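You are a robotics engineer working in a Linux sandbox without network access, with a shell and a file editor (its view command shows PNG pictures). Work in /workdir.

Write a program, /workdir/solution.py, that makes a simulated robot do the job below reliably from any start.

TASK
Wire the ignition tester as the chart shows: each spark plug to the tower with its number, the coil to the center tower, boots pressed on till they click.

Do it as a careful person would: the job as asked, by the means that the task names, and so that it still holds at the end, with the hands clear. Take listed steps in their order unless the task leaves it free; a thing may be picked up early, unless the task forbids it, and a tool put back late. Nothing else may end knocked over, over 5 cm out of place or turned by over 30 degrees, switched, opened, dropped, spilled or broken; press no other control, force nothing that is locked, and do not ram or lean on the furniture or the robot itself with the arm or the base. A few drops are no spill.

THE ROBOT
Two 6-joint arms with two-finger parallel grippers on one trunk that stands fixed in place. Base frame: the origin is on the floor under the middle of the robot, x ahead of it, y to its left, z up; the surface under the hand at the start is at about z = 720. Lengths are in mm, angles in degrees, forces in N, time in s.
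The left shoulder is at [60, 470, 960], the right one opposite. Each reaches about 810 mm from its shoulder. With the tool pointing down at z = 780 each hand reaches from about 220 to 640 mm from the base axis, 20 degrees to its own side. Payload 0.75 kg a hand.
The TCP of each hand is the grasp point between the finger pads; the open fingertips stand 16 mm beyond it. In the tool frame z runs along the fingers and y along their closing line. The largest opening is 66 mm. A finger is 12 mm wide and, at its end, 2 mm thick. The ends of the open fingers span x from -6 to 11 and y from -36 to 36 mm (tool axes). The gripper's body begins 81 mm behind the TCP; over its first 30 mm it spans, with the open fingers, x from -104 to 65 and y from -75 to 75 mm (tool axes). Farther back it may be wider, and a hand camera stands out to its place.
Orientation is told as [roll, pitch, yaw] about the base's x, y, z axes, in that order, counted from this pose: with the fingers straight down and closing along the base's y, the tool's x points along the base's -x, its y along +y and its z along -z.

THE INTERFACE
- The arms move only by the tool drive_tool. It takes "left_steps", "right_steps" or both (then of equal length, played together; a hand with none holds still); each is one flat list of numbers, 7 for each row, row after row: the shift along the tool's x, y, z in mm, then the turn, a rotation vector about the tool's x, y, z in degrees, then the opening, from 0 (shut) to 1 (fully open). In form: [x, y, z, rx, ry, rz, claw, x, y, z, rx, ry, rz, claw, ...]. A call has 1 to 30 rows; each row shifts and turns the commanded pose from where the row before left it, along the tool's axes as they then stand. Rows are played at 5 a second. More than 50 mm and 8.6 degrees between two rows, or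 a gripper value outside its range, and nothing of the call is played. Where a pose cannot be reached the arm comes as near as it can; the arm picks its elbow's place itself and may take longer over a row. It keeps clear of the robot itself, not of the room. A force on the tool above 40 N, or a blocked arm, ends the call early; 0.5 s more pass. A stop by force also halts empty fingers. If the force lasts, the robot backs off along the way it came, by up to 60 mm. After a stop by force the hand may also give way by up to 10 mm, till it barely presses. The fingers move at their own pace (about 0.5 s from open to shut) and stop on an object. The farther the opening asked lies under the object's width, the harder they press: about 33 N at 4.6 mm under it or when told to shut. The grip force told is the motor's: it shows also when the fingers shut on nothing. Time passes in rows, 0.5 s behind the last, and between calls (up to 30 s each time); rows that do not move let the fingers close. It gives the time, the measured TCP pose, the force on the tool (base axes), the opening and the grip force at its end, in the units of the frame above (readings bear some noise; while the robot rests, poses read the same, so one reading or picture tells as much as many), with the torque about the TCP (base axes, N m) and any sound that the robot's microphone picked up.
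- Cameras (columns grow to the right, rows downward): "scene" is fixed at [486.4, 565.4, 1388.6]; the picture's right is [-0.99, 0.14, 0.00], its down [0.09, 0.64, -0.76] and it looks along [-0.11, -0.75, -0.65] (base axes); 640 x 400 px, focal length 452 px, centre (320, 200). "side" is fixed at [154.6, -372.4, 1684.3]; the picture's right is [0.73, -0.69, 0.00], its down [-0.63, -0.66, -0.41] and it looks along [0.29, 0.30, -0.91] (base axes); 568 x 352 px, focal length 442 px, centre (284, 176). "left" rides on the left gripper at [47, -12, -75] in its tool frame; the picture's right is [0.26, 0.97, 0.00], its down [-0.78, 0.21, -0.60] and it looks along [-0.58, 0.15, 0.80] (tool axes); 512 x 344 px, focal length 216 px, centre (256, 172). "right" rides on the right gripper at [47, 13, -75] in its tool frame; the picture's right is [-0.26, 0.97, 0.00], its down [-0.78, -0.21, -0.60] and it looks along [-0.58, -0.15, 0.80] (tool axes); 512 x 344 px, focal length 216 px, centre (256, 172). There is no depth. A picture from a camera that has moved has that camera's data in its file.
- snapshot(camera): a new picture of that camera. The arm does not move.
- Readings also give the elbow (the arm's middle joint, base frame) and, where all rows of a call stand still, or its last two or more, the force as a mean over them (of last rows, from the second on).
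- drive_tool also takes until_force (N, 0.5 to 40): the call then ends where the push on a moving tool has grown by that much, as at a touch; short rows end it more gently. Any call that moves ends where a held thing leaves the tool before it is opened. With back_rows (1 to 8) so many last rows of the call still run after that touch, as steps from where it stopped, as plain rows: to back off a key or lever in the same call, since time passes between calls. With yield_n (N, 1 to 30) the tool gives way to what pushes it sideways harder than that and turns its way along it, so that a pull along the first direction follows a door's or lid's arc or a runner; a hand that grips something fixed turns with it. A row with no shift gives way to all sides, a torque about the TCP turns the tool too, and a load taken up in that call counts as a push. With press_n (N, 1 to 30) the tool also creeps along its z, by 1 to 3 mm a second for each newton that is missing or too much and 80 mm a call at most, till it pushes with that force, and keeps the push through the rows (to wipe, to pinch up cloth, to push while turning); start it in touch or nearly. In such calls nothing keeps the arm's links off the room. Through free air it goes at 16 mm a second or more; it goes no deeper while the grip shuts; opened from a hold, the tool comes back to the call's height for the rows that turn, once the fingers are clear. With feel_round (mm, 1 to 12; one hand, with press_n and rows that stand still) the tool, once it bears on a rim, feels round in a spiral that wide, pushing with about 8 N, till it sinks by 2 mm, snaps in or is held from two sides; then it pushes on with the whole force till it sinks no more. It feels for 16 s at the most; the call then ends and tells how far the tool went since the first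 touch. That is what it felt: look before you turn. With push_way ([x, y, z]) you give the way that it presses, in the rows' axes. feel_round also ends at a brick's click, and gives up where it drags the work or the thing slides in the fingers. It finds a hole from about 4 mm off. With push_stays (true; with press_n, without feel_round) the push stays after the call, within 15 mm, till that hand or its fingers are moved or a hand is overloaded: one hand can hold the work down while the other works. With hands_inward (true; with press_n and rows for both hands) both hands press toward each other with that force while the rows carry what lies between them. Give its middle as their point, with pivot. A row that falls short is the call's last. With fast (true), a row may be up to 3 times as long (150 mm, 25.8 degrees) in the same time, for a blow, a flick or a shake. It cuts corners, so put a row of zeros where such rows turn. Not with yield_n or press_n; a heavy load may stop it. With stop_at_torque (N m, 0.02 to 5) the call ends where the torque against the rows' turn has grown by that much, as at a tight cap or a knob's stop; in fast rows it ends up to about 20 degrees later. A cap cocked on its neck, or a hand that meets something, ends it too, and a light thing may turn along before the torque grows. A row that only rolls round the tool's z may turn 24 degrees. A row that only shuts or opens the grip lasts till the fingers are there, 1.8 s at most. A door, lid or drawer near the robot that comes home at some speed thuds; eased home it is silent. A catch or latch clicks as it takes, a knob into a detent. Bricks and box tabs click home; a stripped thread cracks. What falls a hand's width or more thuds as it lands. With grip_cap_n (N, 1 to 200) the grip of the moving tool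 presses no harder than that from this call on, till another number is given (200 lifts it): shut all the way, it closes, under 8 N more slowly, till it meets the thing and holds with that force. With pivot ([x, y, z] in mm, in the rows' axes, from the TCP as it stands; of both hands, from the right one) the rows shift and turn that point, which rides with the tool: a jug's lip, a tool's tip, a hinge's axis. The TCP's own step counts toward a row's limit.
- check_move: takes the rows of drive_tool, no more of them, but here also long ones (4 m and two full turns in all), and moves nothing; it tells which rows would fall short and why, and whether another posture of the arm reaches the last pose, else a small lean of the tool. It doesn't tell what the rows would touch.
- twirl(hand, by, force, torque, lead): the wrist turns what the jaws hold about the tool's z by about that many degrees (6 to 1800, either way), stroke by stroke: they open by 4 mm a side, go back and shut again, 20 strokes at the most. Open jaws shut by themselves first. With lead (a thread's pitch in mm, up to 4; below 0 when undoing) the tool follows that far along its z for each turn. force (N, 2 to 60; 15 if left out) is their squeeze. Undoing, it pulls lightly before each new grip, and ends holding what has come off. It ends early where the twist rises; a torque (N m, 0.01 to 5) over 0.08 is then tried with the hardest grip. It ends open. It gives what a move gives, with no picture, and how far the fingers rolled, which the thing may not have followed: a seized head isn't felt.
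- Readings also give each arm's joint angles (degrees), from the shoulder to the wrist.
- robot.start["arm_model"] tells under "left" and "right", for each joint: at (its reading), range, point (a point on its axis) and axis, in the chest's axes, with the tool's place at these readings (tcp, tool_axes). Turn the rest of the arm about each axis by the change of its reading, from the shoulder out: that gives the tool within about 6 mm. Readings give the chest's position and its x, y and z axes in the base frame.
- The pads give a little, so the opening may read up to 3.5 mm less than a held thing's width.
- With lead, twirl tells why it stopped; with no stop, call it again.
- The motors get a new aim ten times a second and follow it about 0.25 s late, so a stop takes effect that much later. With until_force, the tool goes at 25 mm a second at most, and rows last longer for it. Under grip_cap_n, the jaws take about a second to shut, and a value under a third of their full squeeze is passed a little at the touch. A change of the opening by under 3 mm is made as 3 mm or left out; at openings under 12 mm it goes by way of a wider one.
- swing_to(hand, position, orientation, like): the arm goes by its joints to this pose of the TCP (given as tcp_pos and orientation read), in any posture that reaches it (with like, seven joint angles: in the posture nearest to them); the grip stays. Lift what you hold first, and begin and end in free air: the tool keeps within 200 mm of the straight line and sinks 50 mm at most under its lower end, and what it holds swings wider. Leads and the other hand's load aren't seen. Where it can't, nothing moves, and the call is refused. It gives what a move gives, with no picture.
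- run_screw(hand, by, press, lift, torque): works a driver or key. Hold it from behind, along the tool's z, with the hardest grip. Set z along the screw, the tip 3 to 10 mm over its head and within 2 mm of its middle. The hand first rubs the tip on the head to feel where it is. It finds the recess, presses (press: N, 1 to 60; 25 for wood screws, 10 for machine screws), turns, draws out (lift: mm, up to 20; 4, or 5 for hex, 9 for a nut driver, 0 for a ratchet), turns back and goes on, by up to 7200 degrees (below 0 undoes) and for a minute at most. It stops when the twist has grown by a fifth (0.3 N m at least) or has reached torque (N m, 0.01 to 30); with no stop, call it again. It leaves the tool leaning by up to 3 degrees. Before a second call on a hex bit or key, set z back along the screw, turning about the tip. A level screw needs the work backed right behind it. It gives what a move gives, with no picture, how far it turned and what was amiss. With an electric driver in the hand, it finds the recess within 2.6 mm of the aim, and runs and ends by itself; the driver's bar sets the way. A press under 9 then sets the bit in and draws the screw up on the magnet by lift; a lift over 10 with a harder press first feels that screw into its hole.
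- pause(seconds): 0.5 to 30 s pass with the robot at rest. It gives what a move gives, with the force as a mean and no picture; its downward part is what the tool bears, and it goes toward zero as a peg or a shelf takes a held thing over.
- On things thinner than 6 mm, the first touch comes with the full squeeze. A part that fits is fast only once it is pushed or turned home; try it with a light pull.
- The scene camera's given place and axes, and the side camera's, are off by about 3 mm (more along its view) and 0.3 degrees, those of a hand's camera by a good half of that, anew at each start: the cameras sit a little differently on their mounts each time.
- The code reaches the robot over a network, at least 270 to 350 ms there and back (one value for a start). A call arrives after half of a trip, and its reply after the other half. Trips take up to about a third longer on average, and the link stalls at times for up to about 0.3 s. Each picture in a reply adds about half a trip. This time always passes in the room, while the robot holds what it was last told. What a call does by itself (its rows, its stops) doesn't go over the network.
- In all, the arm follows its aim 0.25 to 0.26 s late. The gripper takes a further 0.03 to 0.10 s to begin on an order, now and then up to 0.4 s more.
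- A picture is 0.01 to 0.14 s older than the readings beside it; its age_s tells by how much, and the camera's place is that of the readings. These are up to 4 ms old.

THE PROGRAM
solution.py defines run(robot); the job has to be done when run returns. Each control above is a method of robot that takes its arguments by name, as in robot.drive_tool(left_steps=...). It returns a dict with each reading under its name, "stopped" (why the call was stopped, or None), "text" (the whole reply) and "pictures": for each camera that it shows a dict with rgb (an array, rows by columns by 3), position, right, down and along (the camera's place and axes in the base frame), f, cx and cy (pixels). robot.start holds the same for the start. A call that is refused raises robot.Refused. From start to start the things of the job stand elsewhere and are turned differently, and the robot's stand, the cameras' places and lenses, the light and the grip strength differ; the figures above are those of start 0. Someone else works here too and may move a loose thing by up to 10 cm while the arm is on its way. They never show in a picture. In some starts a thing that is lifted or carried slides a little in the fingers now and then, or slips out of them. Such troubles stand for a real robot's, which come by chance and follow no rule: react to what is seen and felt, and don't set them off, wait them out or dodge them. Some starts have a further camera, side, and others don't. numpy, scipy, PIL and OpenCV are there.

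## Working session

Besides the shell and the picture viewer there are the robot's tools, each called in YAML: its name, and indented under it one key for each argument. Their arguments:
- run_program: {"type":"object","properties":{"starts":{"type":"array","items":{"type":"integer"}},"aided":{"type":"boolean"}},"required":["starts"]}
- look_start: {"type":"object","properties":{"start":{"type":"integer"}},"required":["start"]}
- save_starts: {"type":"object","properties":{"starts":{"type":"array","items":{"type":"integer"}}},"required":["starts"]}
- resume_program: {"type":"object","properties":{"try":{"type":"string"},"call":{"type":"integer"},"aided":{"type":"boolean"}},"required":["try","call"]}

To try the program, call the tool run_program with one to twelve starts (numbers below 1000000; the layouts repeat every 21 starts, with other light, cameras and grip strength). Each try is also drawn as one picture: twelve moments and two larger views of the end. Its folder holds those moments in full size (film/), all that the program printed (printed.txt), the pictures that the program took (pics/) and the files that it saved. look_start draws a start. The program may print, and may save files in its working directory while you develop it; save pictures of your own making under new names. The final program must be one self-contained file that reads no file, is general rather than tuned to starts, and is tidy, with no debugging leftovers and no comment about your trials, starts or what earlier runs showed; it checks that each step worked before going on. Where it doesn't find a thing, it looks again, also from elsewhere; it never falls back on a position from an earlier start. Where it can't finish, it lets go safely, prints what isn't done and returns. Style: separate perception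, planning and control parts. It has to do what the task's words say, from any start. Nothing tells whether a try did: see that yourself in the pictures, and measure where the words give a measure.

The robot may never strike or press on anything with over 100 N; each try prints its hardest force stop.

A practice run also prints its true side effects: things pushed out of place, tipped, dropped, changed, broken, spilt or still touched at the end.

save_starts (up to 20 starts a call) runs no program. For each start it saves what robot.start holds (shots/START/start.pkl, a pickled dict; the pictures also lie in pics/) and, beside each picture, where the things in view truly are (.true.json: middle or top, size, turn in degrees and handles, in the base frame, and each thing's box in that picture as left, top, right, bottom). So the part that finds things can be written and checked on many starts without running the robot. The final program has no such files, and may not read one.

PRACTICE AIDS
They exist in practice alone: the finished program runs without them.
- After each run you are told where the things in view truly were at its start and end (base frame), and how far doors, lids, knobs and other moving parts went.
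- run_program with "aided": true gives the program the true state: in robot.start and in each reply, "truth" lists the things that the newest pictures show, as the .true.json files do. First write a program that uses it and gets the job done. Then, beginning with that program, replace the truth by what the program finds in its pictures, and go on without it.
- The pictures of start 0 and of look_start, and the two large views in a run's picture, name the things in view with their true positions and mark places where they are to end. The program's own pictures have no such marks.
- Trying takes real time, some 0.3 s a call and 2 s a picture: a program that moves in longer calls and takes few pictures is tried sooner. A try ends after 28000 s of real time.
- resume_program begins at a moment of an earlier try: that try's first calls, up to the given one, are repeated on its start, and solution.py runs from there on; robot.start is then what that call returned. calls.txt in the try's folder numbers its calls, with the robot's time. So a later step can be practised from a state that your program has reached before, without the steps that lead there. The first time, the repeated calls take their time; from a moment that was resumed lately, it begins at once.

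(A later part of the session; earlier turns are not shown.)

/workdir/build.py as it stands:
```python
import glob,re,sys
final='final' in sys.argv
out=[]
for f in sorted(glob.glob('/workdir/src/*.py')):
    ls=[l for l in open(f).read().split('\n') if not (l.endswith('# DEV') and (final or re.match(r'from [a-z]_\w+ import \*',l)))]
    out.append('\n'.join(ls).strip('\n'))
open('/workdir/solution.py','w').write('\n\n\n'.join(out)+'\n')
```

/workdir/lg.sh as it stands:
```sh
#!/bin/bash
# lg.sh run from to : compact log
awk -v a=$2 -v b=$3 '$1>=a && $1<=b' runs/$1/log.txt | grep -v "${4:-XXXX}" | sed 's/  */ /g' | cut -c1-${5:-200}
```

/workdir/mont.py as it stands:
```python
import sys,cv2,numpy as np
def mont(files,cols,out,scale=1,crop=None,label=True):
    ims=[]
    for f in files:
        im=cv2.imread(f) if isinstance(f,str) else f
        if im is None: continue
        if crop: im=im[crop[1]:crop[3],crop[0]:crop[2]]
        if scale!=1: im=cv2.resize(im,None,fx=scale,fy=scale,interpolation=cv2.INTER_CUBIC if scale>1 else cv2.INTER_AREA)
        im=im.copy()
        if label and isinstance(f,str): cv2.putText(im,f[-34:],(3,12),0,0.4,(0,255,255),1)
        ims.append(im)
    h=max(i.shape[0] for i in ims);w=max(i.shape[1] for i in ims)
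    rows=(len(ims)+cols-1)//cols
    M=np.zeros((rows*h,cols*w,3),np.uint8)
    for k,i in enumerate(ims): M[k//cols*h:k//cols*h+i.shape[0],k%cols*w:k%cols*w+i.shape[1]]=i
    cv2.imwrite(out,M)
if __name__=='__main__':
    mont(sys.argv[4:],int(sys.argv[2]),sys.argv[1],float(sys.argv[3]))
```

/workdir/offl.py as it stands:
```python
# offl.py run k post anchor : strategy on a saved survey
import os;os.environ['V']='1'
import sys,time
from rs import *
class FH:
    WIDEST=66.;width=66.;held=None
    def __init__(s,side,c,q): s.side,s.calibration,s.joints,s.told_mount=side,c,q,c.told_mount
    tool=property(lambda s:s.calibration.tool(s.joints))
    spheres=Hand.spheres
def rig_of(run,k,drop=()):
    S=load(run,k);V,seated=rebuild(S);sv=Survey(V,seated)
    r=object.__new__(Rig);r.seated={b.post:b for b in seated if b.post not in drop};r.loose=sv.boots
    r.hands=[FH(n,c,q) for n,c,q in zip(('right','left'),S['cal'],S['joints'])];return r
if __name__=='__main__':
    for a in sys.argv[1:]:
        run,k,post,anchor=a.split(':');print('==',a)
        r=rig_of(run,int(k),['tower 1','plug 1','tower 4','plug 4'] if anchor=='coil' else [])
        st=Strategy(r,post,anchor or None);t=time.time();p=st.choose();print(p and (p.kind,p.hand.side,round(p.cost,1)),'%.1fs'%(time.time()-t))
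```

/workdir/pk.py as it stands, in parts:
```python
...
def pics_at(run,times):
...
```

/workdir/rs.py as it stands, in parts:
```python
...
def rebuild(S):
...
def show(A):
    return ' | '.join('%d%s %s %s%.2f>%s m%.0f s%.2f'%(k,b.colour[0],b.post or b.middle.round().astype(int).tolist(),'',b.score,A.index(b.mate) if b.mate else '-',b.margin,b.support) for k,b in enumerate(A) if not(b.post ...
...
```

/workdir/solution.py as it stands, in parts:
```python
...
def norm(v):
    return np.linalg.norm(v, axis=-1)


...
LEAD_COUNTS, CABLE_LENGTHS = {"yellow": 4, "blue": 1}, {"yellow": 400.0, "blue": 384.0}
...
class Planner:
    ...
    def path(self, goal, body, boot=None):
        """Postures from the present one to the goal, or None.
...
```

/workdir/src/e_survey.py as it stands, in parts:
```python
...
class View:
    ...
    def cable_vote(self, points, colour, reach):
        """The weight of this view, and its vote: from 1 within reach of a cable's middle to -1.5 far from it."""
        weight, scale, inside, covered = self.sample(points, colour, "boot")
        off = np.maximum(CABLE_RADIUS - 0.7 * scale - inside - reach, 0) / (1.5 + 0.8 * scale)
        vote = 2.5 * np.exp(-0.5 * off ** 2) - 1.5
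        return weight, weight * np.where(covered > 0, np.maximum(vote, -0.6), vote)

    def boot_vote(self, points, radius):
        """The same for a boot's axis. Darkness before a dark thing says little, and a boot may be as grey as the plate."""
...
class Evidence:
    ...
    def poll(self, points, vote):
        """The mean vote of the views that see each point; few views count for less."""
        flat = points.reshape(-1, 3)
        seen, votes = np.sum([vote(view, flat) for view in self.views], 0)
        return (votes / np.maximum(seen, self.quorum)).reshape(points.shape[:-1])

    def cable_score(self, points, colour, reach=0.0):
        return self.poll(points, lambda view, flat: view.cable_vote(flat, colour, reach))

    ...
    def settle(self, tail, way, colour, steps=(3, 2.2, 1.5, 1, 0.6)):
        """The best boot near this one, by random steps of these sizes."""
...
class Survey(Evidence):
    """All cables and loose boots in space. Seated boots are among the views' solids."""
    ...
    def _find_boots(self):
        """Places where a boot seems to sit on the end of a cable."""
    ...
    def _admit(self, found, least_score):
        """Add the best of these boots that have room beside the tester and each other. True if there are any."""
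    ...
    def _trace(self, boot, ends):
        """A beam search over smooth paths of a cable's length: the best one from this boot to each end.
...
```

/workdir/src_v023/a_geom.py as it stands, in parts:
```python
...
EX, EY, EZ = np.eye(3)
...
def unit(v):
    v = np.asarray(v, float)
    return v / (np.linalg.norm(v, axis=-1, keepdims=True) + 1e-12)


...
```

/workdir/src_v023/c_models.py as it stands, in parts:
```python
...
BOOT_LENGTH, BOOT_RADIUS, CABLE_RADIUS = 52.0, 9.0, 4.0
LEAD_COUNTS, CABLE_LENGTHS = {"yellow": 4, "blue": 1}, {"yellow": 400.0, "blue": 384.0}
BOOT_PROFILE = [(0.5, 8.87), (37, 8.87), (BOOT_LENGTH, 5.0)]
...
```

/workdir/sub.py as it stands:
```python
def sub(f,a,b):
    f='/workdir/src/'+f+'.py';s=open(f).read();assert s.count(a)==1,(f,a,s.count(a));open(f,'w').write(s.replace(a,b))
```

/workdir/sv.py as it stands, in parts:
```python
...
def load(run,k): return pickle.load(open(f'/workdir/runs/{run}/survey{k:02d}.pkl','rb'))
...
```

```bash
cd /workdir && python - <<'E'
from sub import sub
sub('n_strategy','''[0] * (boot.score > 0.4) + [steps for steps in (3, 6, 10, 15, 21) if boot.plain[steps]]''','''[steps for steps in (0, 3, 6, 10, 15, 21) if (boot.plain[steps] if steps else boot.score > 0.4)]''')
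E
python build.py; export OMP_NUM_THREADS=1 OPENBLAS_NUM_THREADS=1; cat > t35.py <<'E'
from rs import *
for k in (1,5,6):
    S=load('018_start6',k);V,seated=rebuild(S);sv=Survey(V,seated)
    w=unit(np.array([-1,.13,0]));t=np.array([-115,252,9.])-26*w
    b=sv.settle(t,w,'blue');print(b.middle,b.way,b.score,sv.cable_score(b.tail-np.outer([4,9,15,22,30],b.way),'blue',.7)*10,sv.poll(b.tail+sv.BODY[:,:1]*b.way,lambda v,f:v.boot_vote(f,sv.BODY[:,1]))*10)
    c=sv.cables['blue'];print(c[np.argsort(c[:,0])[:3]].tolist())
    print([(b.middle.round().tolist(),round(b.score,2)) for b in sv._find_boots() if b.colour=='blue'][:5])
    P=b.tail-np.outer([4,9,15,22,30,40,50],b.way)-EZ*3
    if k==6:
      for v in V: w,x=v.cable_vote(P,'blue',.7);print((w*10).round().astype(int),(x*10).round().astype(int))
E
python t35.py;  python offl.py "018_start6:13:tower 1:plug 1" "018_start6:7:center tower:coil" "018_start37:5:center tower:coil" | cut -c1-140
```

```text
[-108.3  245.1    9. ] [-1.  0. -0.] 0.6717363270793921 [-5.5  6.6 10.   9.8  9.1] [5.4 6.1 8.6 8.9 9.4 9.3]
[[-74.0, 244.0, 16.0], [-74.0, 244.0, 20.0], [-74.0, 244.0, 12.0]]
[([-101.0, 245.0, 9.0], np.float64(0.7)), ([-99.0, 245.0, 9.0], np.float64(0.68))]
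[-117.7  251.    11.5] [-1.   0.1  0.2] 0.6370473996477396 [ 5.2  4.2 -5.2  2.1  8.8] [9.8 9.2 9.  9.2 8.9 8. ]
[[-74.0, 244.0, 12.0], [-74.0, 244.0, 16.0], [-70.0, 248.0, 8.0]]
[([-99.0, 249.0, 9.0], np.float64(0.64))]
[-117.4  251.7    9. ] [-1.   0.1  0. ] 0.6767011865075748 [ 8.8 -1.9 -5.1  9.4  9.9] [10.   9.6  9.6  9.5  9.6  8.6]
[[-90.0, 248.0, 12.0], [-90.0, 248.0, 16.0], [-90.0, 248.0, 8.0]]
[([-117.0, 252.0, 9.0], np.float64(0.67)), ([-99.0, 250.0, 9.0], np.float64(0.65))]
[0 0 0 0 0 0 0] [0 0 0 0 0 0 0]
[0 0 0 0 0 0 0] [0 0 0 0 0 0 0]
[4 4 4 4 4 4 4] [-2 -2 -2  1  3  1 -2]
[10 10 10 10 10 10 10] [10  6 -6 10 10 10 10]
[9 9 9 9 9 9 8] [ 7  9 -5  3  9  9  8]
[10 10 10 10 10 10 10] [10  1 -6 10 10 10 10]
[10 10 10 10 10 10 10] [ 9 -6  2 10 10 10 10]
[10 10 10 10 10 10 10] [ 8  5 -6 10 10 10 10]
[10 10 10 10 10 10 10] [10  0 -6 10 10 10 10]
[0 0 0 0 0 0 0] [0 0 0 0 0 0 0]
[5 5 5 5 5 5 5] [ 3 -3 -3  5  5  5  5]
== 018_start6:13:tower 1:plug 1
  seatings [1.8 1.7 1.7 1.7] [2.  1.9 1.8 1.7]
  option halt right [-24. -14.   2.] 23.58 grasp 5.25 60 172.0 1 22.0 rel 10
  option halt left [-24. -14.   2.] 23.33 grasp 5.24 85 172.0 1 22.0 rel 10
('halt', 'left', np.float64(23.3)) 15.2s
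== 018_start6:7:center tower:coil
  seatings [1.4 2.5 4.8 9.1] [3.9 3.4 5.3 9.5]
  option direct right [-191.   23.   18.] 6.47 grasp 1.56 60 32.0 1 32.0 rel 0.11
  option direct left [-191.   23.   18.] 6.98 grasp 1.57 60 32.0 1 32.0 rel 0.11
('direct', 'right', np.float64(6.5)) 1.2s
== 018_start37:5:center tower:coil
  seatings [1.4 2.5 4.9 9.1] []
  option both hands left [-114.  247.    9.] 9.67 grasp 2.47 60 84.0 -1 22.0 rel 0.28
('both hands', 'left', np.float64(9.7)) 5.8s
```

```bash
cd /workdir && export OMP_NUM_THREADS=1 OPENBLAS_NUM_THREADS=1; cat > t35.py <<'E'
from rs import *
import solution
for run,k in (('018_start6',6),('018_start14',1),('018_start23',3),('018_start30',7),('018_start34',8)):
  for L in (384,400):
    solution.CABLE_LENGTHS['blue']=L
    S=load(run,k);V,seated=rebuild(S);sv=Survey(V,seated);b=seated[0]
    print(run,k,L,len(b.path)-1,round(norm(b.path[-1]-b.mate.tail),1),round(norm(b.path[0]-b.tail),1),round(b.margin,1),b.mate.middle,round(b.mate.score,2),[len(y.path)-1 for y in sv.boots if y.colour=='yellow'])
E
python t35.py
```

```text
018_start6 6 384 46 0.0 5.6 0.7 [-98.4 251.1  18.4] 0.18 [50, 50, 50, 50]
018_start6 6 400 48 0.0 2.1 6.6 [-117.2  251.3   15.9] 0.43 [50, 50, 50, 50]
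018_start14 1 384 47 0.0 4.9 15.9 [-115.7  244.9   12.6] 0.95 [50, 50, 50, 50, 50, 50, 50, 50]
018_start14 1 400 48 0.0 3.9 16.3 [-115.7  244.9   12.6] 0.95 [50, 50, 50, 50, 50, 50, 50, 50]
018_start23 3 384 47 0.0 3.6 16.2 [-113.1  244.9    9. ] 0.94 [50, 50, 50, 50, 50, 50]
018_start23 3 400 48 0.0 4.9 16.2 [-113.1  244.9    9. ] 0.94 [50, 50, 50, 50, 50, 50]
018_start30 7 384 48 0.0 3.8 50.0 [  0.   0. 139.] 1.0 [50, 49, 49]
018_start30 7 400 48 0.0 3.8 50.0 [  0.   0. 139.] 1.0 [50, 49, 49]
018_start34 8 384 47 0.0 4.3 50.0 [  0.   0. 139.] 1.0 [50, 50]
018_start34 8 400 47 0.0 4.3 50.0 [  0.   0. 139.] 1.0 [50, 50]
```

```bash
cd /workdir && sed -i 's/"blue": 384.0/"blue": 392.0/' src/c_models.py && python build.py && export OMP_NUM_THREADS=1 OPENBLAS_NUM_THREADS=1; cat > t35.py <<'E'
from rs import *
for k in (5,6):
  S=load('018_start6',k);V,seated=rebuild(S);sv=Survey(V,seated)
  print(show(seated+sv.boots))
  sv.boots=[];sv._admit(sv._find_boots(),.5);B=[seated[0]]+[b for b in sv.boots if b.colour=='blue']
  for b in B: print(b.middle,b.score,[round(m,1) for m,_ in sv._trace(b,B)])
  p=sv._trace(B[1],B)[0][1];print(np.c_[p,sv.cable_score(p,'blue')*10][:8].round().tolist())
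E
python t35.py
```

```text
0b coil 1.00>9 m8 s0.75 | 5y [-201, -305, 9] 0.93>7 m12 s0.97 | 6y [-90, -141, 9] 0.92>8 m11 s0.96 | 7y [-185, 144, 9] 0.91>5 m12 s0.97 | 8y [-79, 308, 14] 0.89>6 m11 s0.96 | 9b [-116, 250, 15] 0.53>0 m8 s0.75
[  0. 150. 145.] 1.0 [np.float64(16.8)]Traceback (most recent call last):
  File "/workdir/t35.py", line 7, in <module>
    p=sv._trace(B[1],B)[0][1];print(np.c_[p,sv.cable_score(p,'blue')*10][:8].round().tolist())
                ~^^^
IndexError: list index out of range
```

run_program:
  starts: [27,36,58,33,4,5,7,10,11,17,18,19]

```text
start 27: the program ran to its end; ended at 860 s after 496 calls; force stops 18, the hardest at 40 N; side effects: none; picture: runs/023_start27/film.png
truly, at the start (base frame, mm): plug lead middle [311.0, -152.0, 725.0]; lead boot middle [344.0, 69.0, 729.0], turned -9.0 degrees; lead boot middle [275.0, -373.0, 729.0], turned -9.0 degrees; plug lead middle [367.0, -114.0, 725.0]; lead boot middle [398.0, 108.0, 729.0], turned -8.0 degrees; lead boot middle [333.0, -335.0, 729.0], turned -8.0 degrees; plug lead middle [384.0, -216.0, 725.0]; lead boot middle [408.0, 6.0, 729.0], turned -6.0 degrees; lead boot middle [361.0, -439.0, 729.0], turned -6.0 degrees; plug lead middle [430.0, 1.0, 727.0]; lead boot middle [468.0, 221.0, 731.0], turned -25.0 degrees; lead boot middle [406.0, -222.0, 729.0], turned -4.0 degrees; coil lead middle [544.0, 120.0, 816.0]; lead boot middle [528.0, 56.0, 865.0], turned -96.0 degrees; lead boot middle [425.0, 163.0, 729.0], turned -98.0 degrees; green-banded pushrod middle [437.0, -574.0, 809.0], turned -96.0 degrees
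truly, at the end (base frame, mm): plug lead middle [499.0, -262.0, 938.0]; lead boot middle [506.0, -137.0, 860.0], turned 75.0 degrees; lead boot middle [479.0, -372.0, 807.0], turned -144.0 degrees; plug lead middle [490.0, -166.0, 949.0]; lead boot middle [467.0, -88.0, 860.0], turned 6.0 degrees; lead boot middle [496.0, -223.0, 807.0], turned -145.0 degrees; plug lead middle [515.0, -210.0, 947.0]; lead boot middle [538.0, -128.0, 860.0], turned 64.0 degrees; lead boot middle [491.0, -272.0, 806.0], turned -144.0 degrees; plug lead middle [523.0, -206.0, 934.0]; lead boot middle [545.0, -66.0, 860.0], turned 152.0 degrees; lead boot middle [485.0, -321.0, 809.0], turned -138.0 degrees; coil lead middle [537.0, 0.0, 907.0]; lead boot middle [528.0, 56.0, 865.0], turned -96.0 degrees; lead boot middle [510.0, -93.0, 860.0], turned -101.0 degrees; green-banded pushrod middle [437.0, -574.0, 809.0], turned -96.0 degrees
plug 2: the way to the boot is blocked
Done: all nine boots clicked home.

start 36: the program ran to its end; ended at 1093 s after 521 calls; force stops 0; side effects: none; picture: runs/023_start36/film.png
truly, at the start (base frame, mm): plug lead middle [363.0, -264.0, 725.0]; lead boot middle [380.0, -41.0, 729.0], turned -5.0 degrees; lead boot middle [343.0, -487.0, 729.0], turned -5.0 degrees; plug lead middle [415.0, -189.0, 725.0]; lead boot middle [428.0, 34.0, 729.0], turned -3.0 degrees; lead boot middle [401.0, -413.0, 729.0], turned -3.0 degrees; plug lead middle [442.0, -268.0, 725.0]; lead boot middle [471.0, -46.0, 729.0], turned -8.0 degrees; lead boot middle [413.0, -490.0, 729.0], turned -8.0 degrees; plug lead middle [487.0, -168.0, 725.0]; lead boot middle [517.0, 54.0, 729.0], turned -7.0 degrees; lead boot middle [459.0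, -390.0, 729.0], turned -7.0 degrees; coil lead middle [604.0, 72.0, 816.0]; lead boot middle [588.0, 7.0, 865.0], turned -95.0 degrees; lead boot middle [483.0, 112.0, 729.0], turned -96.0 degrees; green-banded pushrod middle [512.0, -625.0, 809.0], turned -95.0 degrees
truly, at the end (base frame, mm): plug lead middle [590.0, -249.0, 931.0]; lead boot middle [609.0, -114.0, 860.0], turned 134.0 degrees; lead boot middle [554.0, -371.0, 806.0], turned 167.0 degrees; plug lead middle [569.0, -309.0, 937.0]; lead boot middle [571.0, -186.0, 860.0], turned 109.0 degrees; lead boot middle [550.0, -421.0, 807.0], turned -134.0 degrees; plug lead middle [584.0, -258.0, 948.0]; lead boot middle [603.0, -176.0, 860.0], turned 83.0 degrees; lead boot middle [559.0, -322.0, 807.0], turned -164.0 degrees; plug lead middle [554.0, -213.0, 948.0]; lead boot middle [531.0, -138.0, 860.0], turned 94.0 degrees; lead boot middle [563.0, -272.0, 807.0], turned -159.0 degrees; coil lead middle [589.0, -75.0, 901.0]; lead boot middle [588.0, 7.0, 865.0], turned -95.0 degrees; lead boot middle [575.0, -142.0, 860.0], turned 42.0 degrees; solid lifter middle [373.0, -633.0, 763.0], turned -95.0 degrees
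tower 1: the boot is not where it was
tower 1: the boot cannot be passed to the other hand
Done: all nine boots clicked home.

start 58: the program ran to its end; ended at 1000 s after 515 calls; force stops 0; side effects: none; picture: runs/023_start58/film.png
truly, at the start (base frame, mm): plug lead middle [378.0, -273.0, 725.0]; lead boot middle [389.0, -49.0, 729.0], turned -3.0 degrees; lead boot middle [365.0, -497.0, 729.0], turned -3.0 degrees; plug lead middle [425.0, -190.0, 725.0]; lead boot middle [429.0, 34.0, 729.0], turned -1.0 degrees; lead boot middle [419.0, -414.0, 729.0], turned -1.0 degrees; plug lead middle [459.0, -263.0, 725.0]; lead boot middle [460.0, -39.0, 729.0], turned 0.0 degrees; lead boot middle [456.0, -487.0, 729.0], turned -1.0 degrees; plug lead middle [483.0, -186.0, 725.0]; lead boot middle [482.0, 38.0, 729.0], turned -1.0 degrees; lead boot middle [493.0, -410.0, 729.0], turned 3.0 degrees; coil lead middle [587.0, 67.0, 816.0]; lead boot middle [576.0, 2.0, 865.0], turned -91.0 degrees; lead boot middle [465.0, 99.0, 729.0], turned -93.0 degrees; dented float middle [547.0, 302.0, 730.0], turned -91.0 degrees
truly, at the end (base frame, mm): plug lead middle [594.0, -262.0, 932.0]; lead boot middle [605.0, -118.0, 860.0], turned 92.0 degrees; lead boot middle [567.0, -378.0, 808.0], turned -138.0 degrees; plug lead middle [575.0, -317.0, 938.0]; lead boot middle [572.0, -192.0, 860.0], turned 74.0 degrees; lead boot middle [566.0, -428.0, 807.0], turned -176.0 degrees; plug lead middle [589.0, -262.0, 948.0]; lead boot middle [603.0, -180.0, 860.0], turned 68.0 degrees; lead boot middle [569.0, -329.0, 807.0], turned -141.0 degrees; plug lead middle [555.0, -221.0, 948.0]; lead boot middle [528.0, -147.0, 860.0],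 turned 72.0 degrees; lead boot middle [570.0, -278.0, 806.0], turned -172.0 degrees; coil lead middle [594.0, -70.0, 910.0]; lead boot middle [576.0, 1.0, 865.0], turned -91.0 degrees; lead boot middle [573.0, -149.0, 860.0], turned 46.0 degrees; thumb screw middle [530.0, 423.0, 844.0], turned -91.0 degrees
center tower: the fingers closed to 0 mm
center tower: the fingers closed to 0 mm
center tower: the fingers closed to 0 mm
Done: all nine boots clicked home.

start 33: the program ran to its end; ended at 1118 s after 568 calls; force stops 1, the hardest at 48 N; side effects: none; picture: runs/023_start33/film.png
truly, at the start (base frame, mm): plug lead middle [344.0, -246.0, 725.0]; lead boot middle [360.0, -23.0, 729.0], turned -4.0 degrees; lead boot middle [325.0, -470.0, 729.0], turned -4.0 degrees; plug lead middle [372.0, -173.0, 725.0]; lead boot middle [394.0, 50.0, 729.0], turned -6.0 degrees; lead boot middle [347.0, -396.0, 729.0], turned -6.0 degrees; plug lead middle [417.0, -215.0, 725.0]; lead boot middle [436.0, 9.0, 729.0], turned -5.0 degrees; lead boot middle [398.0, -438.0, 729.0], turned -5.0 degrees; plug lead middle [454.0, -140.0, 725.0]; lead boot middle [480.0, 82.0, 729.0], turned -6.0 degrees; lead boot middle [430.0, -363.0, 729.0], turned -6.0 degrees; coil lead middle [575.0, 100.0, 816.0]; lead boot middle [558.0, 35.0, 865.0], turned -96.0 degrees; lead boot middle [455.0, 143.0, 729.0], turned -98.0 degrees; green-banded pushrod middle [468.0, -595.0, 809.0], turned -96.0 degrees
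truly, at the end (base frame, mm): plug lead middle [549.0, -233.0, 947.0]; lead boot middle [569.0, -148.0, 860.0], turned -57.0 degrees; lead boot middle [521.0, -293.0, 807.0], turned -10.0 degrees; plug lead middle [554.0, -221.0, 933.0]; lead boot middle [575.0, -86.0, 860.0], turned 13.0 degrees; lead boot middle [516.0, -342.0, 807.0], turned -141.0 degrees; plug lead middle [531.0, -279.0, 937.0]; lead boot middle [536.0, -158.0, 860.0], turned 110.0 degrees; lead boot middle [510.0, -392.0, 806.0], turned -135.0 degrees; plug lead middle [519.0, -185.0, 948.0]; lead boot middle [497.0, -109.0, 860.0], turned 43.0 degrees; lead boot middle [527.0, -243.0, 807.0], turned -172.0 degrees; coil lead middle [528.0, 4.0, 914.0]; lead boot middle [558.0, 35.0, 865.0], turned -96.0 degrees; lead boot middle [541.0, -113.0, 860.0], turned 82.0 degrees; thumb screw middle [549.0, 459.0, 844.0], turned -96.0 degrees
plug 3: the way to plug 3 is blocked
plug 2: the fingers met something
plug 2: the boot lies too deep for the fingers
Done: all nine boots clicked home.

start 4: the program ran to its end; ended at 804 s after 439 calls; force stops 0; side effects: none; picture: runs/023_start4/film.png
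truly, at the start (base frame, mm): plug lead middle [345.0, -178.0, 725.0]; lead boot middle [347.0, 46.0, 729.0], turned -1.0 degrees; lead boot middle [341.0, -402.0, 729.0], turned -1.0 degrees; plug lead middle [376.0, -91.0, 725.0]; lead boot middle [388.0, 133.0, 729.0], turned -3.0 degrees; lead boot middle [361.0, -314.0, 729.0], turned -3.0 degrees; plug lead middle [418.0, -176.0, 725.0]; lead boot middle [418.0, 48.0, 729.0], turned 0.0 degrees; lead boot middle [418.0, -400.0, 729.0], turned 0.0 degrees; plug lead middle [436.0, -103.0, 725.0]; lead boot middle [439.0, 121.0, 729.0], turned -1.0 degrees; lead boot middle [435.0, -327.0, 729.0], turned -1.0 degrees; coil lead middle [548.0, 160.0, 816.0]; lead boot middle [534.0, 95.0, 865.0], turned -93.0 degrees; lead boot middle [426.0, 197.0, 729.0], turned -95.0 degrees; green-banded pushrod middle [476.0, -539.0, 809.0], turned -93.0 degrees
truly, at the end (base frame, mm): plug lead middle [545.0, -163.0, 932.0]; lead boot middle [558.0, -25.0, 860.0], turned 79.0 degrees; lead boot middle [511.0, -284.0, 807.0], turned -135.0 degrees; plug lead middle [538.0, -172.0, 947.0]; lead boot middle [554.0, -88.0, 860.0], turned 132.0 degrees; lead boot middle [514.0, -234.0, 807.0], turned 170.0 degrees; plug lead middle [524.0, -221.0, 937.0]; lead boot middle [522.0, -99.0, 860.0], turned 104.0 degrees; lead boot middle [508.0, -334.0, 806.0], turned -129.0 degrees; plug lead middle [506.0, -126.0, 948.0]; lead boot middle [481.0, -52.0, 860.0], turned 61.0 degrees; lead boot middle [517.0, -184.0, 806.0], turned -170.0 degrees; coil lead middle [544.0, 44.0, 907.0]; lead boot middle [534.0, 95.0, 865.0], turned -93.0 degrees; lead boot middle [525.0, -54.0, 860.0], turned -93.0 degrees; thumb screw middle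 [503.0, 518.0, 844.0], turned -93.0 degrees
Done: all nine boots clicked home.

start 5: the program ran to its end; ended at 860 s after 480 calls; force stops 0; side effects: none; picture: runs/023_start5/film.png
truly, at the start (base frame, mm): plug lead middle [332.0, -128.0, 725.0]; lead boot middle [327.0, 96.0, 729.0], turned 1.0 degrees; lead boot middle [334.0, -352.0, 729.0], turned 1.0 degrees; plug lead middle [383.0, -103.0, 725.0]; lead boot middle [379.0, 121.0, 729.0], turned 1.0 degrees; lead boot middle [385.0, -327.0, 729.0], turned 1.0 degrees; plug lead middle [428.0, -212.0, 725.0]; lead boot middle [410.0, 11.0, 729.0], turned 4.0 degrees; lead boot middle [445.0, -436.0, 729.0], turned 4.0 degrees; plug lead middle [450.0, -90.0, 725.0]; lead boot middle [452.0, 134.0, 729.0], turned 0.0 degrees; lead boot middle [451.0, -314.0, 729.0], turned 0.0 degrees; coil lead middle [537.0, 160.0, 816.0]; lead boot middle [528.0, 94.0, 865.0], turned -89.0 degrees; lead boot middle [413.0, 188.0, 729.0], turned -91.0 degrees; green-banded pushrod middle [515.0, -543.0, 809.0], turned -89.0 degrees
truly, at the end (base frame, mm): plug lead middle [553.0, -176.0, 948.0]; lead boot middle [561.0, -87.0, 860.0], turned 42.0 degrees; lead boot middle [532.0, -236.0, 808.0], turned -137.0 degrees; plug lead middle [558.0, -160.0, 931.0]; lead boot middle [560.0, -25.0, 860.0], turned 84.0 degrees; lead boot middle [532.0, -286.0, 806.0], turned -129.0 degrees; plug lead middle [540.0, -222.0, 937.0]; lead boot middle [530.0, -100.0, 860.0], turned 102.0 degrees; lead boot middle [533.0, -336.0, 806.0], turned -124.0 degrees; plug lead middle [517.0, -130.0, 948.0]; lead boot middle [486.0, -57.0, 860.0], turned 75.0 degrees; lead boot middle [531.0,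 -186.0, 806.0], turned -168.0 degrees; coil lead middle [534.0, 53.0, 890.0]; lead boot middle [528.0, 94.0, 865.0], turned -89.0 degrees; lead boot middle [530.0, -56.0, 860.0], turned -85.0 degrees; thumb screw middle [467.0, 513.0, 844.0], turned -89.0 degrees
Done: all nine boots clicked home.

start 7: the program ran to its end; ended at 828 s after 441 calls; force stops 0; side effects: none; picture: runs/023_start7/film.png
truly, at the start (base frame, mm): plug lead middle [330.0, -108.0, 725.0]; lead boot middle [325.0, 116.0, 729.0], turned 1.0 degrees; lead boot middle [333.0, -332.0, 729.0], turned 1.0 degrees; plug lead middle [351.0, -26.0, 725.0]; lead boot middle [333.0, 197.0, 729.0], turned 4.0 degrees; lead boot middle [366.0, -250.0, 729.0], turned 4.0 degrees; plug lead middle [411.0, -109.0, 725.0]; lead boot middle [380.0, 112.0, 729.0], turned 10.0 degrees; lead boot middle [432.0, -332.0, 729.0], turned 5.0 degrees; plug lead middle [434.0, -33.0, 725.0]; lead boot middle [439.0, 190.0, 729.0], turned -6.0 degrees; lead boot middle [456.0, -256.0, 729.0], turned 8.0 degrees; coil lead middle [516.0, 220.0, 816.0]; lead boot middle [510.0, 154.0, 865.0], turned -87.0 degrees; lead boot middle [392.0, 243.0, 729.0], turned -89.0 degrees; dented float middle [460.0, 452.0, 730.0], turned -87.0 degrees
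truly, at the end (base frame, mm): plug lead middle [546.0, -102.0, 932.0]; lead boot middle [547.0, 36.0, 860.0], turned 95.0 degrees; lead boot middle [528.0, -226.0, 807.0], turned 177.0 degrees; plug lead middle [532.0, -164.0, 938.0]; lead boot middle [519.0, -40.0, 860.0], turned 56.0 degrees; lead boot middle [531.0, -276.0, 806.0], turned -153.0 degrees; plug lead middle [541.0, -109.0, 947.0]; lead boot middle [550.0, -26.0, 860.0], turned 57.0 degrees; lead boot middle [526.0, -176.0, 806.0], turned -149.0 degrees; plug lead middle [506.0, -70.0, 948.0]; lead boot middle [473.0, 2.0, 860.0], turned 69.0 degrees; lead boot middle [524.0, -126.0, 806.0], turned -167.0 degrees; coil lead middle [518.0, 112.0, 889.0]; lead boot middle [510.0, 154.0, 865.0], turned -87.0 degrees; lead boot middle [517.0, 4.0, 860.0], turned -82.0 degrees; thumb screw middle [434.0, 570.0, 844.0], turned -87.0 degrees
Done: all nine boots clicked home.

start 10: the program ran to its end; ended at 905 s after 486 calls; force stops 0; side effects: none; picture: runs/023_start10/film.png
truly, at the start (base frame, mm): plug lead middle [357.0, -192.0, 725.0]; lead boot middle [370.0, 32.0, 729.0], turned -3.0 degrees; lead boot middle [332.0, -414.0, 729.0], turned -8.0 degrees; plug lead middle [385.0, -131.0, 725.0]; lead boot middle [404.0, 92.0, 729.0], turned -5.0 degrees; lead boot middle [363.0, -354.0, 729.0], turned -5.0 degrees; plug lead middle [407.0, -243.0, 725.0]; lead boot middle [427.0, -20.0, 729.0], turned -5.0 degrees; lead boot middle [387.0, -466.0, 729.0], turned -5.0 degrees; plug lead middle [466.0, -143.0, 725.0]; lead boot middle [488.0, 80.0, 729.0], turned -5.0 degrees; lead boot middle [446.0, -366.0, 729.0], turned -5.0 degrees; coil lead middle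 [565.0, 113.0, 816.0]; lead boot middle [549.0, 49.0, 865.0], turned -95.0 degrees; lead boot middle [444.0, 154.0, 729.0], turned -97.0 degrees; green-banded pushrod middle [469.0, -583.0, 809.0], turned -95.0 degrees
truly, at the end (base frame, mm): plug lead middle [551.0, -209.0, 932.0]; lead boot middle [569.0, -73.0, 860.0], turned 88.0 degrees; lead boot middle [513.0, -329.0, 807.0], turned -140.0 degrees; plug lead middle [525.0, -268.0, 938.0]; lead boot middle [531.0, -144.0, 860.0], turned 81.0 degrees; lead boot middle [509.0, -379.0, 808.0], turned -157.0 degrees; plug lead middle [545.0, -215.0, 947.0]; lead boot middle [563.0, -134.0, 860.0], turned 82.0 degrees; lead boot middle [518.0, -280.0, 806.0], turned -158.0 degrees; plug lead middle [512.0, -172.0, 948.0]; lead boot middle [491.0, -96.0, 860.0], turned 36.0 degrees; lead boot middle [522.0, -230.0, 807.0], turned -175.0 degrees; coil lead middle [553.0, 4.0, 897.0]; lead boot middle [549.0, 49.0, 865.0], turned -95.0 degrees; lead boot middle [535.0, -100.0, 860.0], turned -101.0 degrees; green-banded pushrod middle [469.0, -583.0, 809.0], turned -95.0 degrees
plug 3: the boot lies too deep for the fingers
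tower 1: the boot is not where it was
Done: all nine boots clicked home.

start 11: the program ran to its end; ended at 915 s after 487 calls; force stops 0; side effects: none; picture: runs/023_start11/film.png
truly, at the start (base frame, mm): plug lead middle [349.0, -158.0, 725.0]; lead boot middle [327.0, 65.0, 729.0], turned 5.0 degrees; lead boot middle [367.0, -381.0, 729.0], turned 5.0 degrees; plug lead middle [387.0, -61.0, 725.0]; lead boot middle [373.0, 162.0, 729.0], turned 3.0 degrees; lead boot middle [398.0, -285.0, 729.0], turned 3.0 degrees; plug lead middle [426.0, -165.0, 725.0]; lead boot middle [407.0, 58.0, 729.0], turned 5.0 degrees; lead boot middle [446.0, -388.0, 729.0], turned 5.0 degrees; plug lead middle [462.0, -62.0, 725.0]; lead boot middle [455.0, 162.0, 729.0], turned 2.0 degrees; lead boot middle [471.0, -285.0, 729.0], turned 2.0 degrees; coil lead middle [528.0, 208.0, 816.0]; lead boot middle [522.0, 142.0, 865.0], turned -87.0 degrees; lead boot middle [403.0, 230.0, 729.0], turned -88.0 degrees
truly, at the end (base frame, mm): plug lead middle [563.0, -113.0, 930.0]; lead boot middle [560.0, 25.0, 860.0], turned -174.0 degrees; lead boot middle [544.0, -237.0, 806.0], turned 175.0 degrees; plug lead middle [549.0, -175.0, 937.0]; lead boot middle [534.0, -52.0, 860.0], turned 109.0 degrees; lead boot middle [547.0, -287.0, 806.0], turned -136.0 degrees; plug lead middle [557.0, -121.0, 947.0]; lead boot middle [564.0, -37.0, 860.0], turned 96.0 degrees; lead boot middle [541.0, -188.0, 807.0], turned 179.0 degrees; plug lead middle [522.0, -83.0, 948.0]; lead boot middle [487.0, -11.0, 860.0], turned 62.0 degrees; lead boot middle [538.0, -138.0, 806.0], turned -167.0 degrees; coil lead middle [533.0, 98.0, 898.0]; lead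 boot middle [522.0, 142.0, 865.0], turned -87.0 degrees; lead boot middle [531.0, -8.0, 860.0], turned -83.0 degrees; solid lifter middle [403.0, -523.0, 763.0], turned -87.0 degrees
tower 1: the boot is not where it was
Done: all nine boots clicked home.

start 17: the program ran to its end; ended at 783 s after 430 calls; force stops 0; side effects: none; picture: runs/023_start17/film.png
truly, at the start (base frame, mm): plug lead middle [330.0, -109.0, 725.0]; lead boot middle [330.0, 115.0, 729.0], turned 0.0 degrees; lead boot middle [328.0, -333.0, 729.0], turned 0.0 degrees; plug lead middle [370.0, -95.0, 725.0]; lead boot middle [374.0, 129.0, 729.0], turned -1.0 degrees; lead boot middle [350.0, -318.0, 729.0], turned -8.0 degrees; plug lead middle [385.0, -183.0, 725.0]; lead boot middle [391.0, 41.0, 729.0], turned -2.0 degrees; lead boot middle [377.0, -407.0, 729.0], turned -3.0 degrees; plug lead middle [425.0, -96.0, 725.0]; lead boot middle [427.0, 128.0, 729.0], turned 0.0 degrees; lead boot middle [425.0, -320.0, 729.0], turned 0.0 degrees; coil lead middle [532.0, 164.0, 816.0]; lead boot middle [522.0, 98.0, 865.0], turned -91.0 degrees; lead boot middle [409.0, 195.0, 729.0], turned -92.0 degrees; wiring chart middle [709.0, -178.0, 853.0], turned -91.0 degrees
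truly, at the end (base frame, mm): plug lead middle [505.0, -129.0, 948.0]; lead boot middle [476.0, -51.0, 860.0], turned 34.0 degrees; lead boot middle [518.0, -182.0, 806.0], turned -145.0 degrees; plug lead middle [524.0, -220.0, 938.0]; lead boot middle [519.0, -96.0, 860.0], turned 86.0 degrees; lead boot middle [516.0, -332.0, 807.0], turned -143.0 degrees; plug lead middle [543.0, -157.0, 933.0]; lead boot middle [551.0, -21.0, 860.0], turned 53.0 degrees; lead boot middle [517.0, -282.0, 808.0], turned -134.0 degrees; plug lead middle [538.0, -167.0, 947.0]; lead boot middle [550.0, -83.0, 860.0], turned 55.0 degrees; lead boot middle [517.0, -232.0, 806.0], turned -154.0 degrees; coil lead middle [528.0, 54.0, 892.0]; lead boot middle [522.0, 98.0, 865.0], turned -91.0 degrees; lead boot middle [519.0, -52.0, 860.0], turned -91.0 degrees; solid lifter middle [356.0, -557.0, 763.0], turned -91.0 degrees
Done: all nine boots clicked home.

start 18: the program ran to its end; ended at 917 s after 482 calls; force stops 0; side effects: none; picture: runs/023_start18/film.png
truly, at the start (base frame, mm): plug lead middle [345.0, -148.0, 725.0]; lead boot middle [366.0, 75.0, 729.0], turned -6.0 degrees; lead boot middle [321.0, -370.0, 729.0], turned -6.0 degrees; plug lead middle [387.0, -132.0, 725.0]; lead boot middle [409.0, 91.0, 729.0], turned -6.0 degrees; lead boot middle [363.0, -355.0, 729.0], turned -6.0 degrees; plug lead middle [406.0, -225.0, 725.0]; lead boot middle [419.0, -1.0, 729.0], turned -3.0 degrees; lead boot middle [392.0, -448.0, 729.0], turned -3.0 degrees; plug lead middle [436.0, -140.0, 725.0]; lead boot middle [450.0, 84.0, 729.0], turned -3.0 degrees; lead boot middle [425.0, -364.0, 729.0], turned -3.0 degrees; coil lead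 middle [562.0, 104.0, 816.0]; lead boot middle [546.0, 40.0, 865.0], turned -96.0 degrees; lead boot middle [442.0, 147.0, 729.0], turned -97.0 degrees
truly, at the end (base frame, mm): plug lead middle [543.0, -218.0, 932.0]; lead boot middle [565.0, -82.0, 860.0], turned 109.0 degrees; lead boot middle [506.0, -338.0, 806.0], turned -141.0 degrees; plug lead middle [538.0, -224.0, 948.0]; lead boot middle [558.0, -143.0, 860.0], turned 74.0 degrees; lead boot middle [512.0, -288.0, 808.0], turned -148.0 degrees; plug lead middle [520.0, -275.0, 938.0]; lead boot middle [525.0, -153.0, 860.0], turned 76.0 degrees; lead boot middle [501.0, -387.0, 806.0], turned -134.0 degrees; plug lead middle [507.0, -180.0, 948.0]; lead boot middle [486.0, -105.0, 860.0], turned 100.0 degrees; lead boot middle [516.0, -238.0, 807.0], turned -178.0 degrees; coil lead middle [554.0, -22.0, 905.0]; lead boot middle [546.0, 40.0, 865.0], turned -96.0 degrees; lead boot middle [530.0, -109.0, 860.0], turned 114.0 degrees; green-banded pushrod middle [460.0, -591.0, 809.0], turned -96.0 degrees
Done: all nine boots clicked home.

start 19: the program ran to its end; ended at 830 s after 465 calls; force stops 0; side effects: none; picture: runs/023_start19/film.png
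truly, at the start (base frame, mm): plug lead middle [345.0, -182.0, 725.0]; lead boot middle [369.0, 41.0, 729.0], turned -6.0 degrees; lead boot middle [318.0, -405.0, 729.0], turned -6.0 degrees; plug lead middle [379.0, -117.0, 725.0]; lead boot middle [398.0, 107.0, 729.0], turned -5.0 degrees; lead boot middle [358.0, -340.0, 729.0], turned -5.0 degrees; plug lead middle [392.0, -227.0, 725.0]; lead boot middle [425.0, -5.0, 729.0], turned -9.0 degrees; lead boot middle [358.0, -448.0, 729.0], turned -9.0 degrees; plug lead middle [437.0, -235.0, 725.0]; lead boot middle [467.0, -13.0, 729.0], turned -7.0 degrees; lead boot middle [410.0, -457.0, 729.0], turned -7.0 degrees; coil lead middle [568.0, 122.0, 816.0]; lead boot middle [552.0, 58.0, 865.0], turned -96.0 degrees; lead boot middle [449.0, 165.0, 729.0], turned -97.0 degrees; green-banded pushrod middle [466.0, -573.0, 809.0], turned -96.0 degrees
truly, at the end (base frame, mm): plug lead middle [551.0, -199.0, 932.0]; lead boot middle [570.0, -64.0, 860.0], turned 122.0 degrees; lead boot middle [513.0, -320.0, 807.0], turned -143.0 degrees; plug lead middle [528.0, -259.0, 938.0]; lead boot middle [532.0, -135.0, 860.0], turned 66.0 degrees; lead boot middle [508.0, -369.0, 806.0], turned -145.0 degrees; plug lead middle [546.0, -206.0, 947.0]; lead boot middle [564.0, -125.0, 860.0], turned 40.0 degrees; lead boot middle [518.0, -270.0, 806.0], turned -141.0 degrees; plug lead middle [515.0, -160.0, 948.0]; lead boot middle [492.0, -86.0, 860.0], turned 82.0 degrees; lead boot middle [523.0, -220.0, 806.0], turned -152.0 degrees; coil lead middle [553.0, 16.0, 890.0]; lead boot middle [552.0, 58.0, 865.0], turned -96.0 degrees; lead boot middle [537.0, -91.0, 860.0], turned -95.0 degrees; thumb screw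 middle [540.0, 482.0, 844.0], turned -96.0 degrees
Done: all nine boots clicked home.
```

```bash
cd /workdir; rm -rf src_v023; cp -r src src_v023; t=$(grep stopped runs/023_start27/log.txt | head -1 | cut -d' ' -f1); ./lg.sh 023_start27 $((t-60)) $((t+75)) "look\| pr \| al \|boot [0-9]" 200 | sed 's/the force on the tool passed its limit//; s/(the readings are.*//'
```

```text
150 seatings [2.4 3.3 7.6] [4. 2.6 3.9 9. ]
150 option direct right [-90. 12. 26.] 4.81 grasp 0.31 48 32.0 1 32.0 rel 2.06
150 option direct left [-90. 12. 26.] 4.89 grasp 0.26 54 32.0 1 32.0 rel 2.06
150 plan tower 3 right [-90. 12. 26.] direct 4.81 [-87.8 11.4 31.9]
157 path 4 0.0 True [21, -20, 110, 0, 89, 21] [25, -23, 117, -3, 86, 31] [62, 41, 75, -27, 70, 109] [62, 53, 68, -32, 64, 117]
161 closer 0.86 [-0.8 -0.4 0.7] 1.39 0.79
163 down [12.5 -5.3 -3. -0.1 -0.3 0.1] [2. 4.5 1.7]
164 down [ 4.4 -2. -3.5 -0.1 -0.1 0.1] [-4.7 -8.9 3.9]
166 down [-1.8 1.3 0.1 -0.1 -0.2 0.2] [ -6.4 -12.4 5.2]
167 down [-1.9 0.7 -0.3 0.1 0.4 -0. ] [-3.8 -8.8 4. ]
168 width 17.2
170 path 110 16.3 True [60, 50, 70, -34, 64, 115] [67, 26, 98, -53, 43, 100] [38, 30, 103, -81, -45, 96] [27, 50, 51, -131, -73, 97]
179 seating 106.87 2.3 [ 25.9 50.2 51.1 -131.5 -73.6 97.7]
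179 hold [21.2 -0. 25. ] 46.53 0.73
182 hold [20.9 -0.4 25.2] 45.7 0.77
201 ! ['heard: snap']
207 path 8 0.0 True [20, 49, 60, -133, -76, 88] [29, 17, 74, -124, -54, 101] [60, 11, 61, -39, 66, 54] [55, 13, 79, 0, 85, 46]
208 ! ['stopped in row 3 (right hand):  at 40 N 
208 path 4 0.0 True [22, 47, 63, -132, -73, 91] [28, 21, 73, -121, -45, 103] [36, -5, 100, -31, 53, 58] [34, -17, 113, 0, 80, 45]
210 ! ['stopped in row 4 (right hand):  at 40 N 
210 path 6 0.3 True [23, 45, 66, -130, -66, 94] [24, 26, 80, -125, -59, 91] [12, -12, 83, -10, 85, -50] [7, -20, 111, 10, 84, -72]
211 ! ['stopped in row 4 (right hand):  at 40 N 
211 path 0 0.0 True [23, 41, 73, -128, -64, 92] [21, -19, 110, 0, 89, 21]
213 ! ['stopped in row 4 (right hand):  at 40 N 
215 path 1 0.0 True [22, 37, 81, -118, -57, 85] [31, -12, 113, -54, 37, 56] [21, -19, 110, 0, 89, 21]
216 ! ['stopped in row 3 (right hand):  at 40 N 
218 ! ['stopped in row 5 (right hand):  at 40 N 
218 path 0 0.0 True [23, 35, 83, -120, -58, 90] [21, -19, 110, 0, 89, 21]
219 ! ['stopped in row 4 (right hand):  at 40 N 
221 path 0 0.0 True [25, 26, 101, -104, -44, 76] [21, -19, 110, 0, 89, 21]
222 ! ['stopped in row 4 (right hand):  at 40 N 
224 ! ['stopped in row 5 (right hand):  at 40 N 
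224 path 0 0.0 True [27, 23, 106, -100, -37, 78] [21, -19, 110, 0, 89, 21]
226 ! ['stopped in row 4 (right hand):  at 40 N 
228 ! ['stopped in row 5 (right hand):  at 40 N 
228 path 0 0.0 True [27, 19, 113, -92, -28, 74] [21, -19, 110, 0, 89, 21]
229 ! ['stopped in row 4 (right hand):  at 40 N 
231 ! ['stopped in row 5 (right hand):  at 40 N 
231 path 0 0.0 True [30, 17, 114, -96, -19, 86] [21, -19, 110, 0, 89, 21]
232 ! ['stopped in row 4 (right hand):  at 40 N 
234 ! ['stopped in row 4 (right hand):  at 40 N 
234 path 0 0.0 True [34, 14, 122, -72, -13, 68] [21, -19, 110, 0, 89, 21]
236 ! ['stopped in row 5 (right hand):  at 40 N 
238 ! ['stopped in row 8 (right hand):  at 40 N 
238 path 0 0.0 True [21, -19, 110, 1, 89, 21] [62, 26, 59, -3, 94, 30]
241 path 0 0.0 True [62, 26, 59, -3, 95, 30] [56, -20, 112, -11, 64, 16]
244 path 0 0.0 True [55, -19, 112, -11, 63, 16] [39, 13, 70, 6, 92, -62]
247 path 0 0.0 True [38, 13, 70, 6, 92, -62] [21, -19, 110, 0, 89, 21]
251 seatings [7. 5.4 3.2 1.7] []
251 option direct right [-149. -262. 9.] 4.16 grasp 0.72 66 32.0 1 32.0 rel 1.71
251 option direct right [-201. -305. 9.] 7.39 grasp 0.7 66 32.0 1 32.0 rel 4.96
251 option direct right [-108. -357. 9.] 9.56 grasp 0.71 66 32.0 1 32.0 rel 7.13
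251 option direct right [-135. 188. 9.] 19.3 grasp 0.41 60 32.0 1 32.0 rel 15.73
251 option direct right [-184. 143. 9.] 20.88 grasp 0.86 66 32.0 1 32.0 rel 18.29
251 option direct right [-114. 88. 9.] 33.95 grasp 8.94 66 32.0 1 26.0 rel 23.28
251 plan plug 2 right [-149. -262. 9.] direct 4.16 [-149.6 -255.8 9. ]
259 path 105 1.3 True [37, 14, 122, -55, -1, 56] [46, -10, 156, -31, -10, 37] [39, 26, 121, -23, 49, -24]
260 ! ['stopped in row 3 (right hand):  at 40 N 
260 SETBACK plug 2 the way to the boot is blocked
265 path 0 0.0 True [40, 4, 130, -9, 4, 6] [21, -19, 110, 0, 89, 21]
268 path 0 0.0 True [22, -18, 110, 0, 89, 21] [50, 17, 74, 0, 85, 41]
272 path 0 0.0 True [50, 18, 74, -1, 86, 41] [34, -17, 106, 0, 88, 45]
275 path 0 0.0 True [34, -16, 105, -1, 88, 45] [7, -20, 103, 10, 91, -71]
279 path 0 0.0 True [7, -19, 103, 9, 91, -71] [21, -19, 110, 0, 89, 21]
282 path 0 0.0 True [21, -18, 109, 1, 89, 20] [58, 32, 51, -3, 97, 26]
```

```bash
cd /workdir && cat pk.py; ls runs/023_start27/film; ls runs/023_start27/pics | wc -l; grep -E " (17[0-9]|18[0-3]|24[0-9]|25[0-2])\.[0-9] s snapshot" runs/023_start27/calls.txt; grep -h " seating " runs/023*/log.txt | awk '{print int($3/15)*15}' | sort -n | uniq -c | tr '\n' ';'
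```

```text
import sys,glob,re
from mont import mont
def pics_at(run,times):
    out=[]
    calls=[l.split() for l in open(f'/workdir/runs/{run}/calls.txt')]
    sn=[(int(c[0]),float(c[1])) for c in calls if c[3]=='snapshot']
    fs=sorted(glob.glob(f'/workdir/runs/{run}/pics/*.png'));fs=[f for f in fs if not f.split('/')[-1].startswith('000')]
    fs.sort(key=lambda f:int(f.split('/')[-1].split('_')[0]))
    assert len(fs)==len(sn),(len(fs),len(sn))
    for t in times:
        k=min(range(len(sn)),key=lambda k:abs(sn[k][1]-t-0.6));out.append(fs[k])
    return out
if __name__=='__main__':
    fs=[]
    for a in sys.argv[3:]:
        run,ts=a.split(':');fs+=pics_at(run,[float(t) for t in ts.split(',')])
    print(fs);mont(fs,int(sys.argv[1]),'v/m.png',float(sys.argv[2]))
00_0s.png
01_48s.png
02_85s.png
03_134s.png
04_190s.png
05_279s.png
06_369s.png
07_517s.png
08_576s.png
09_675s.png
10_755s.png
11_860s.png
228
100 179.1 s snapshot
103 182.4 s snapshot
141 241.3 s snapshot
143 243.9 s snapshot
145 247.2 s snapshot
147 251.4 s snapshot
148 252.1 s snapshot
      2 -30;     31 -15;     42 0;     36 15;      2 30;      1 105;
```

```bash
cd /workdir && python -c "
from pk import *
import cv2
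fs=['runs/023_start27/film/04_190s.png']+pics_at('023_start27',[150,241,243.5,251,251.8])
mont([(255*(cv2.imread(f)/255.)**.65).astype('uint8') for f in fs],3,'v/m.png',0.9)"
```

```text
(no output)
```

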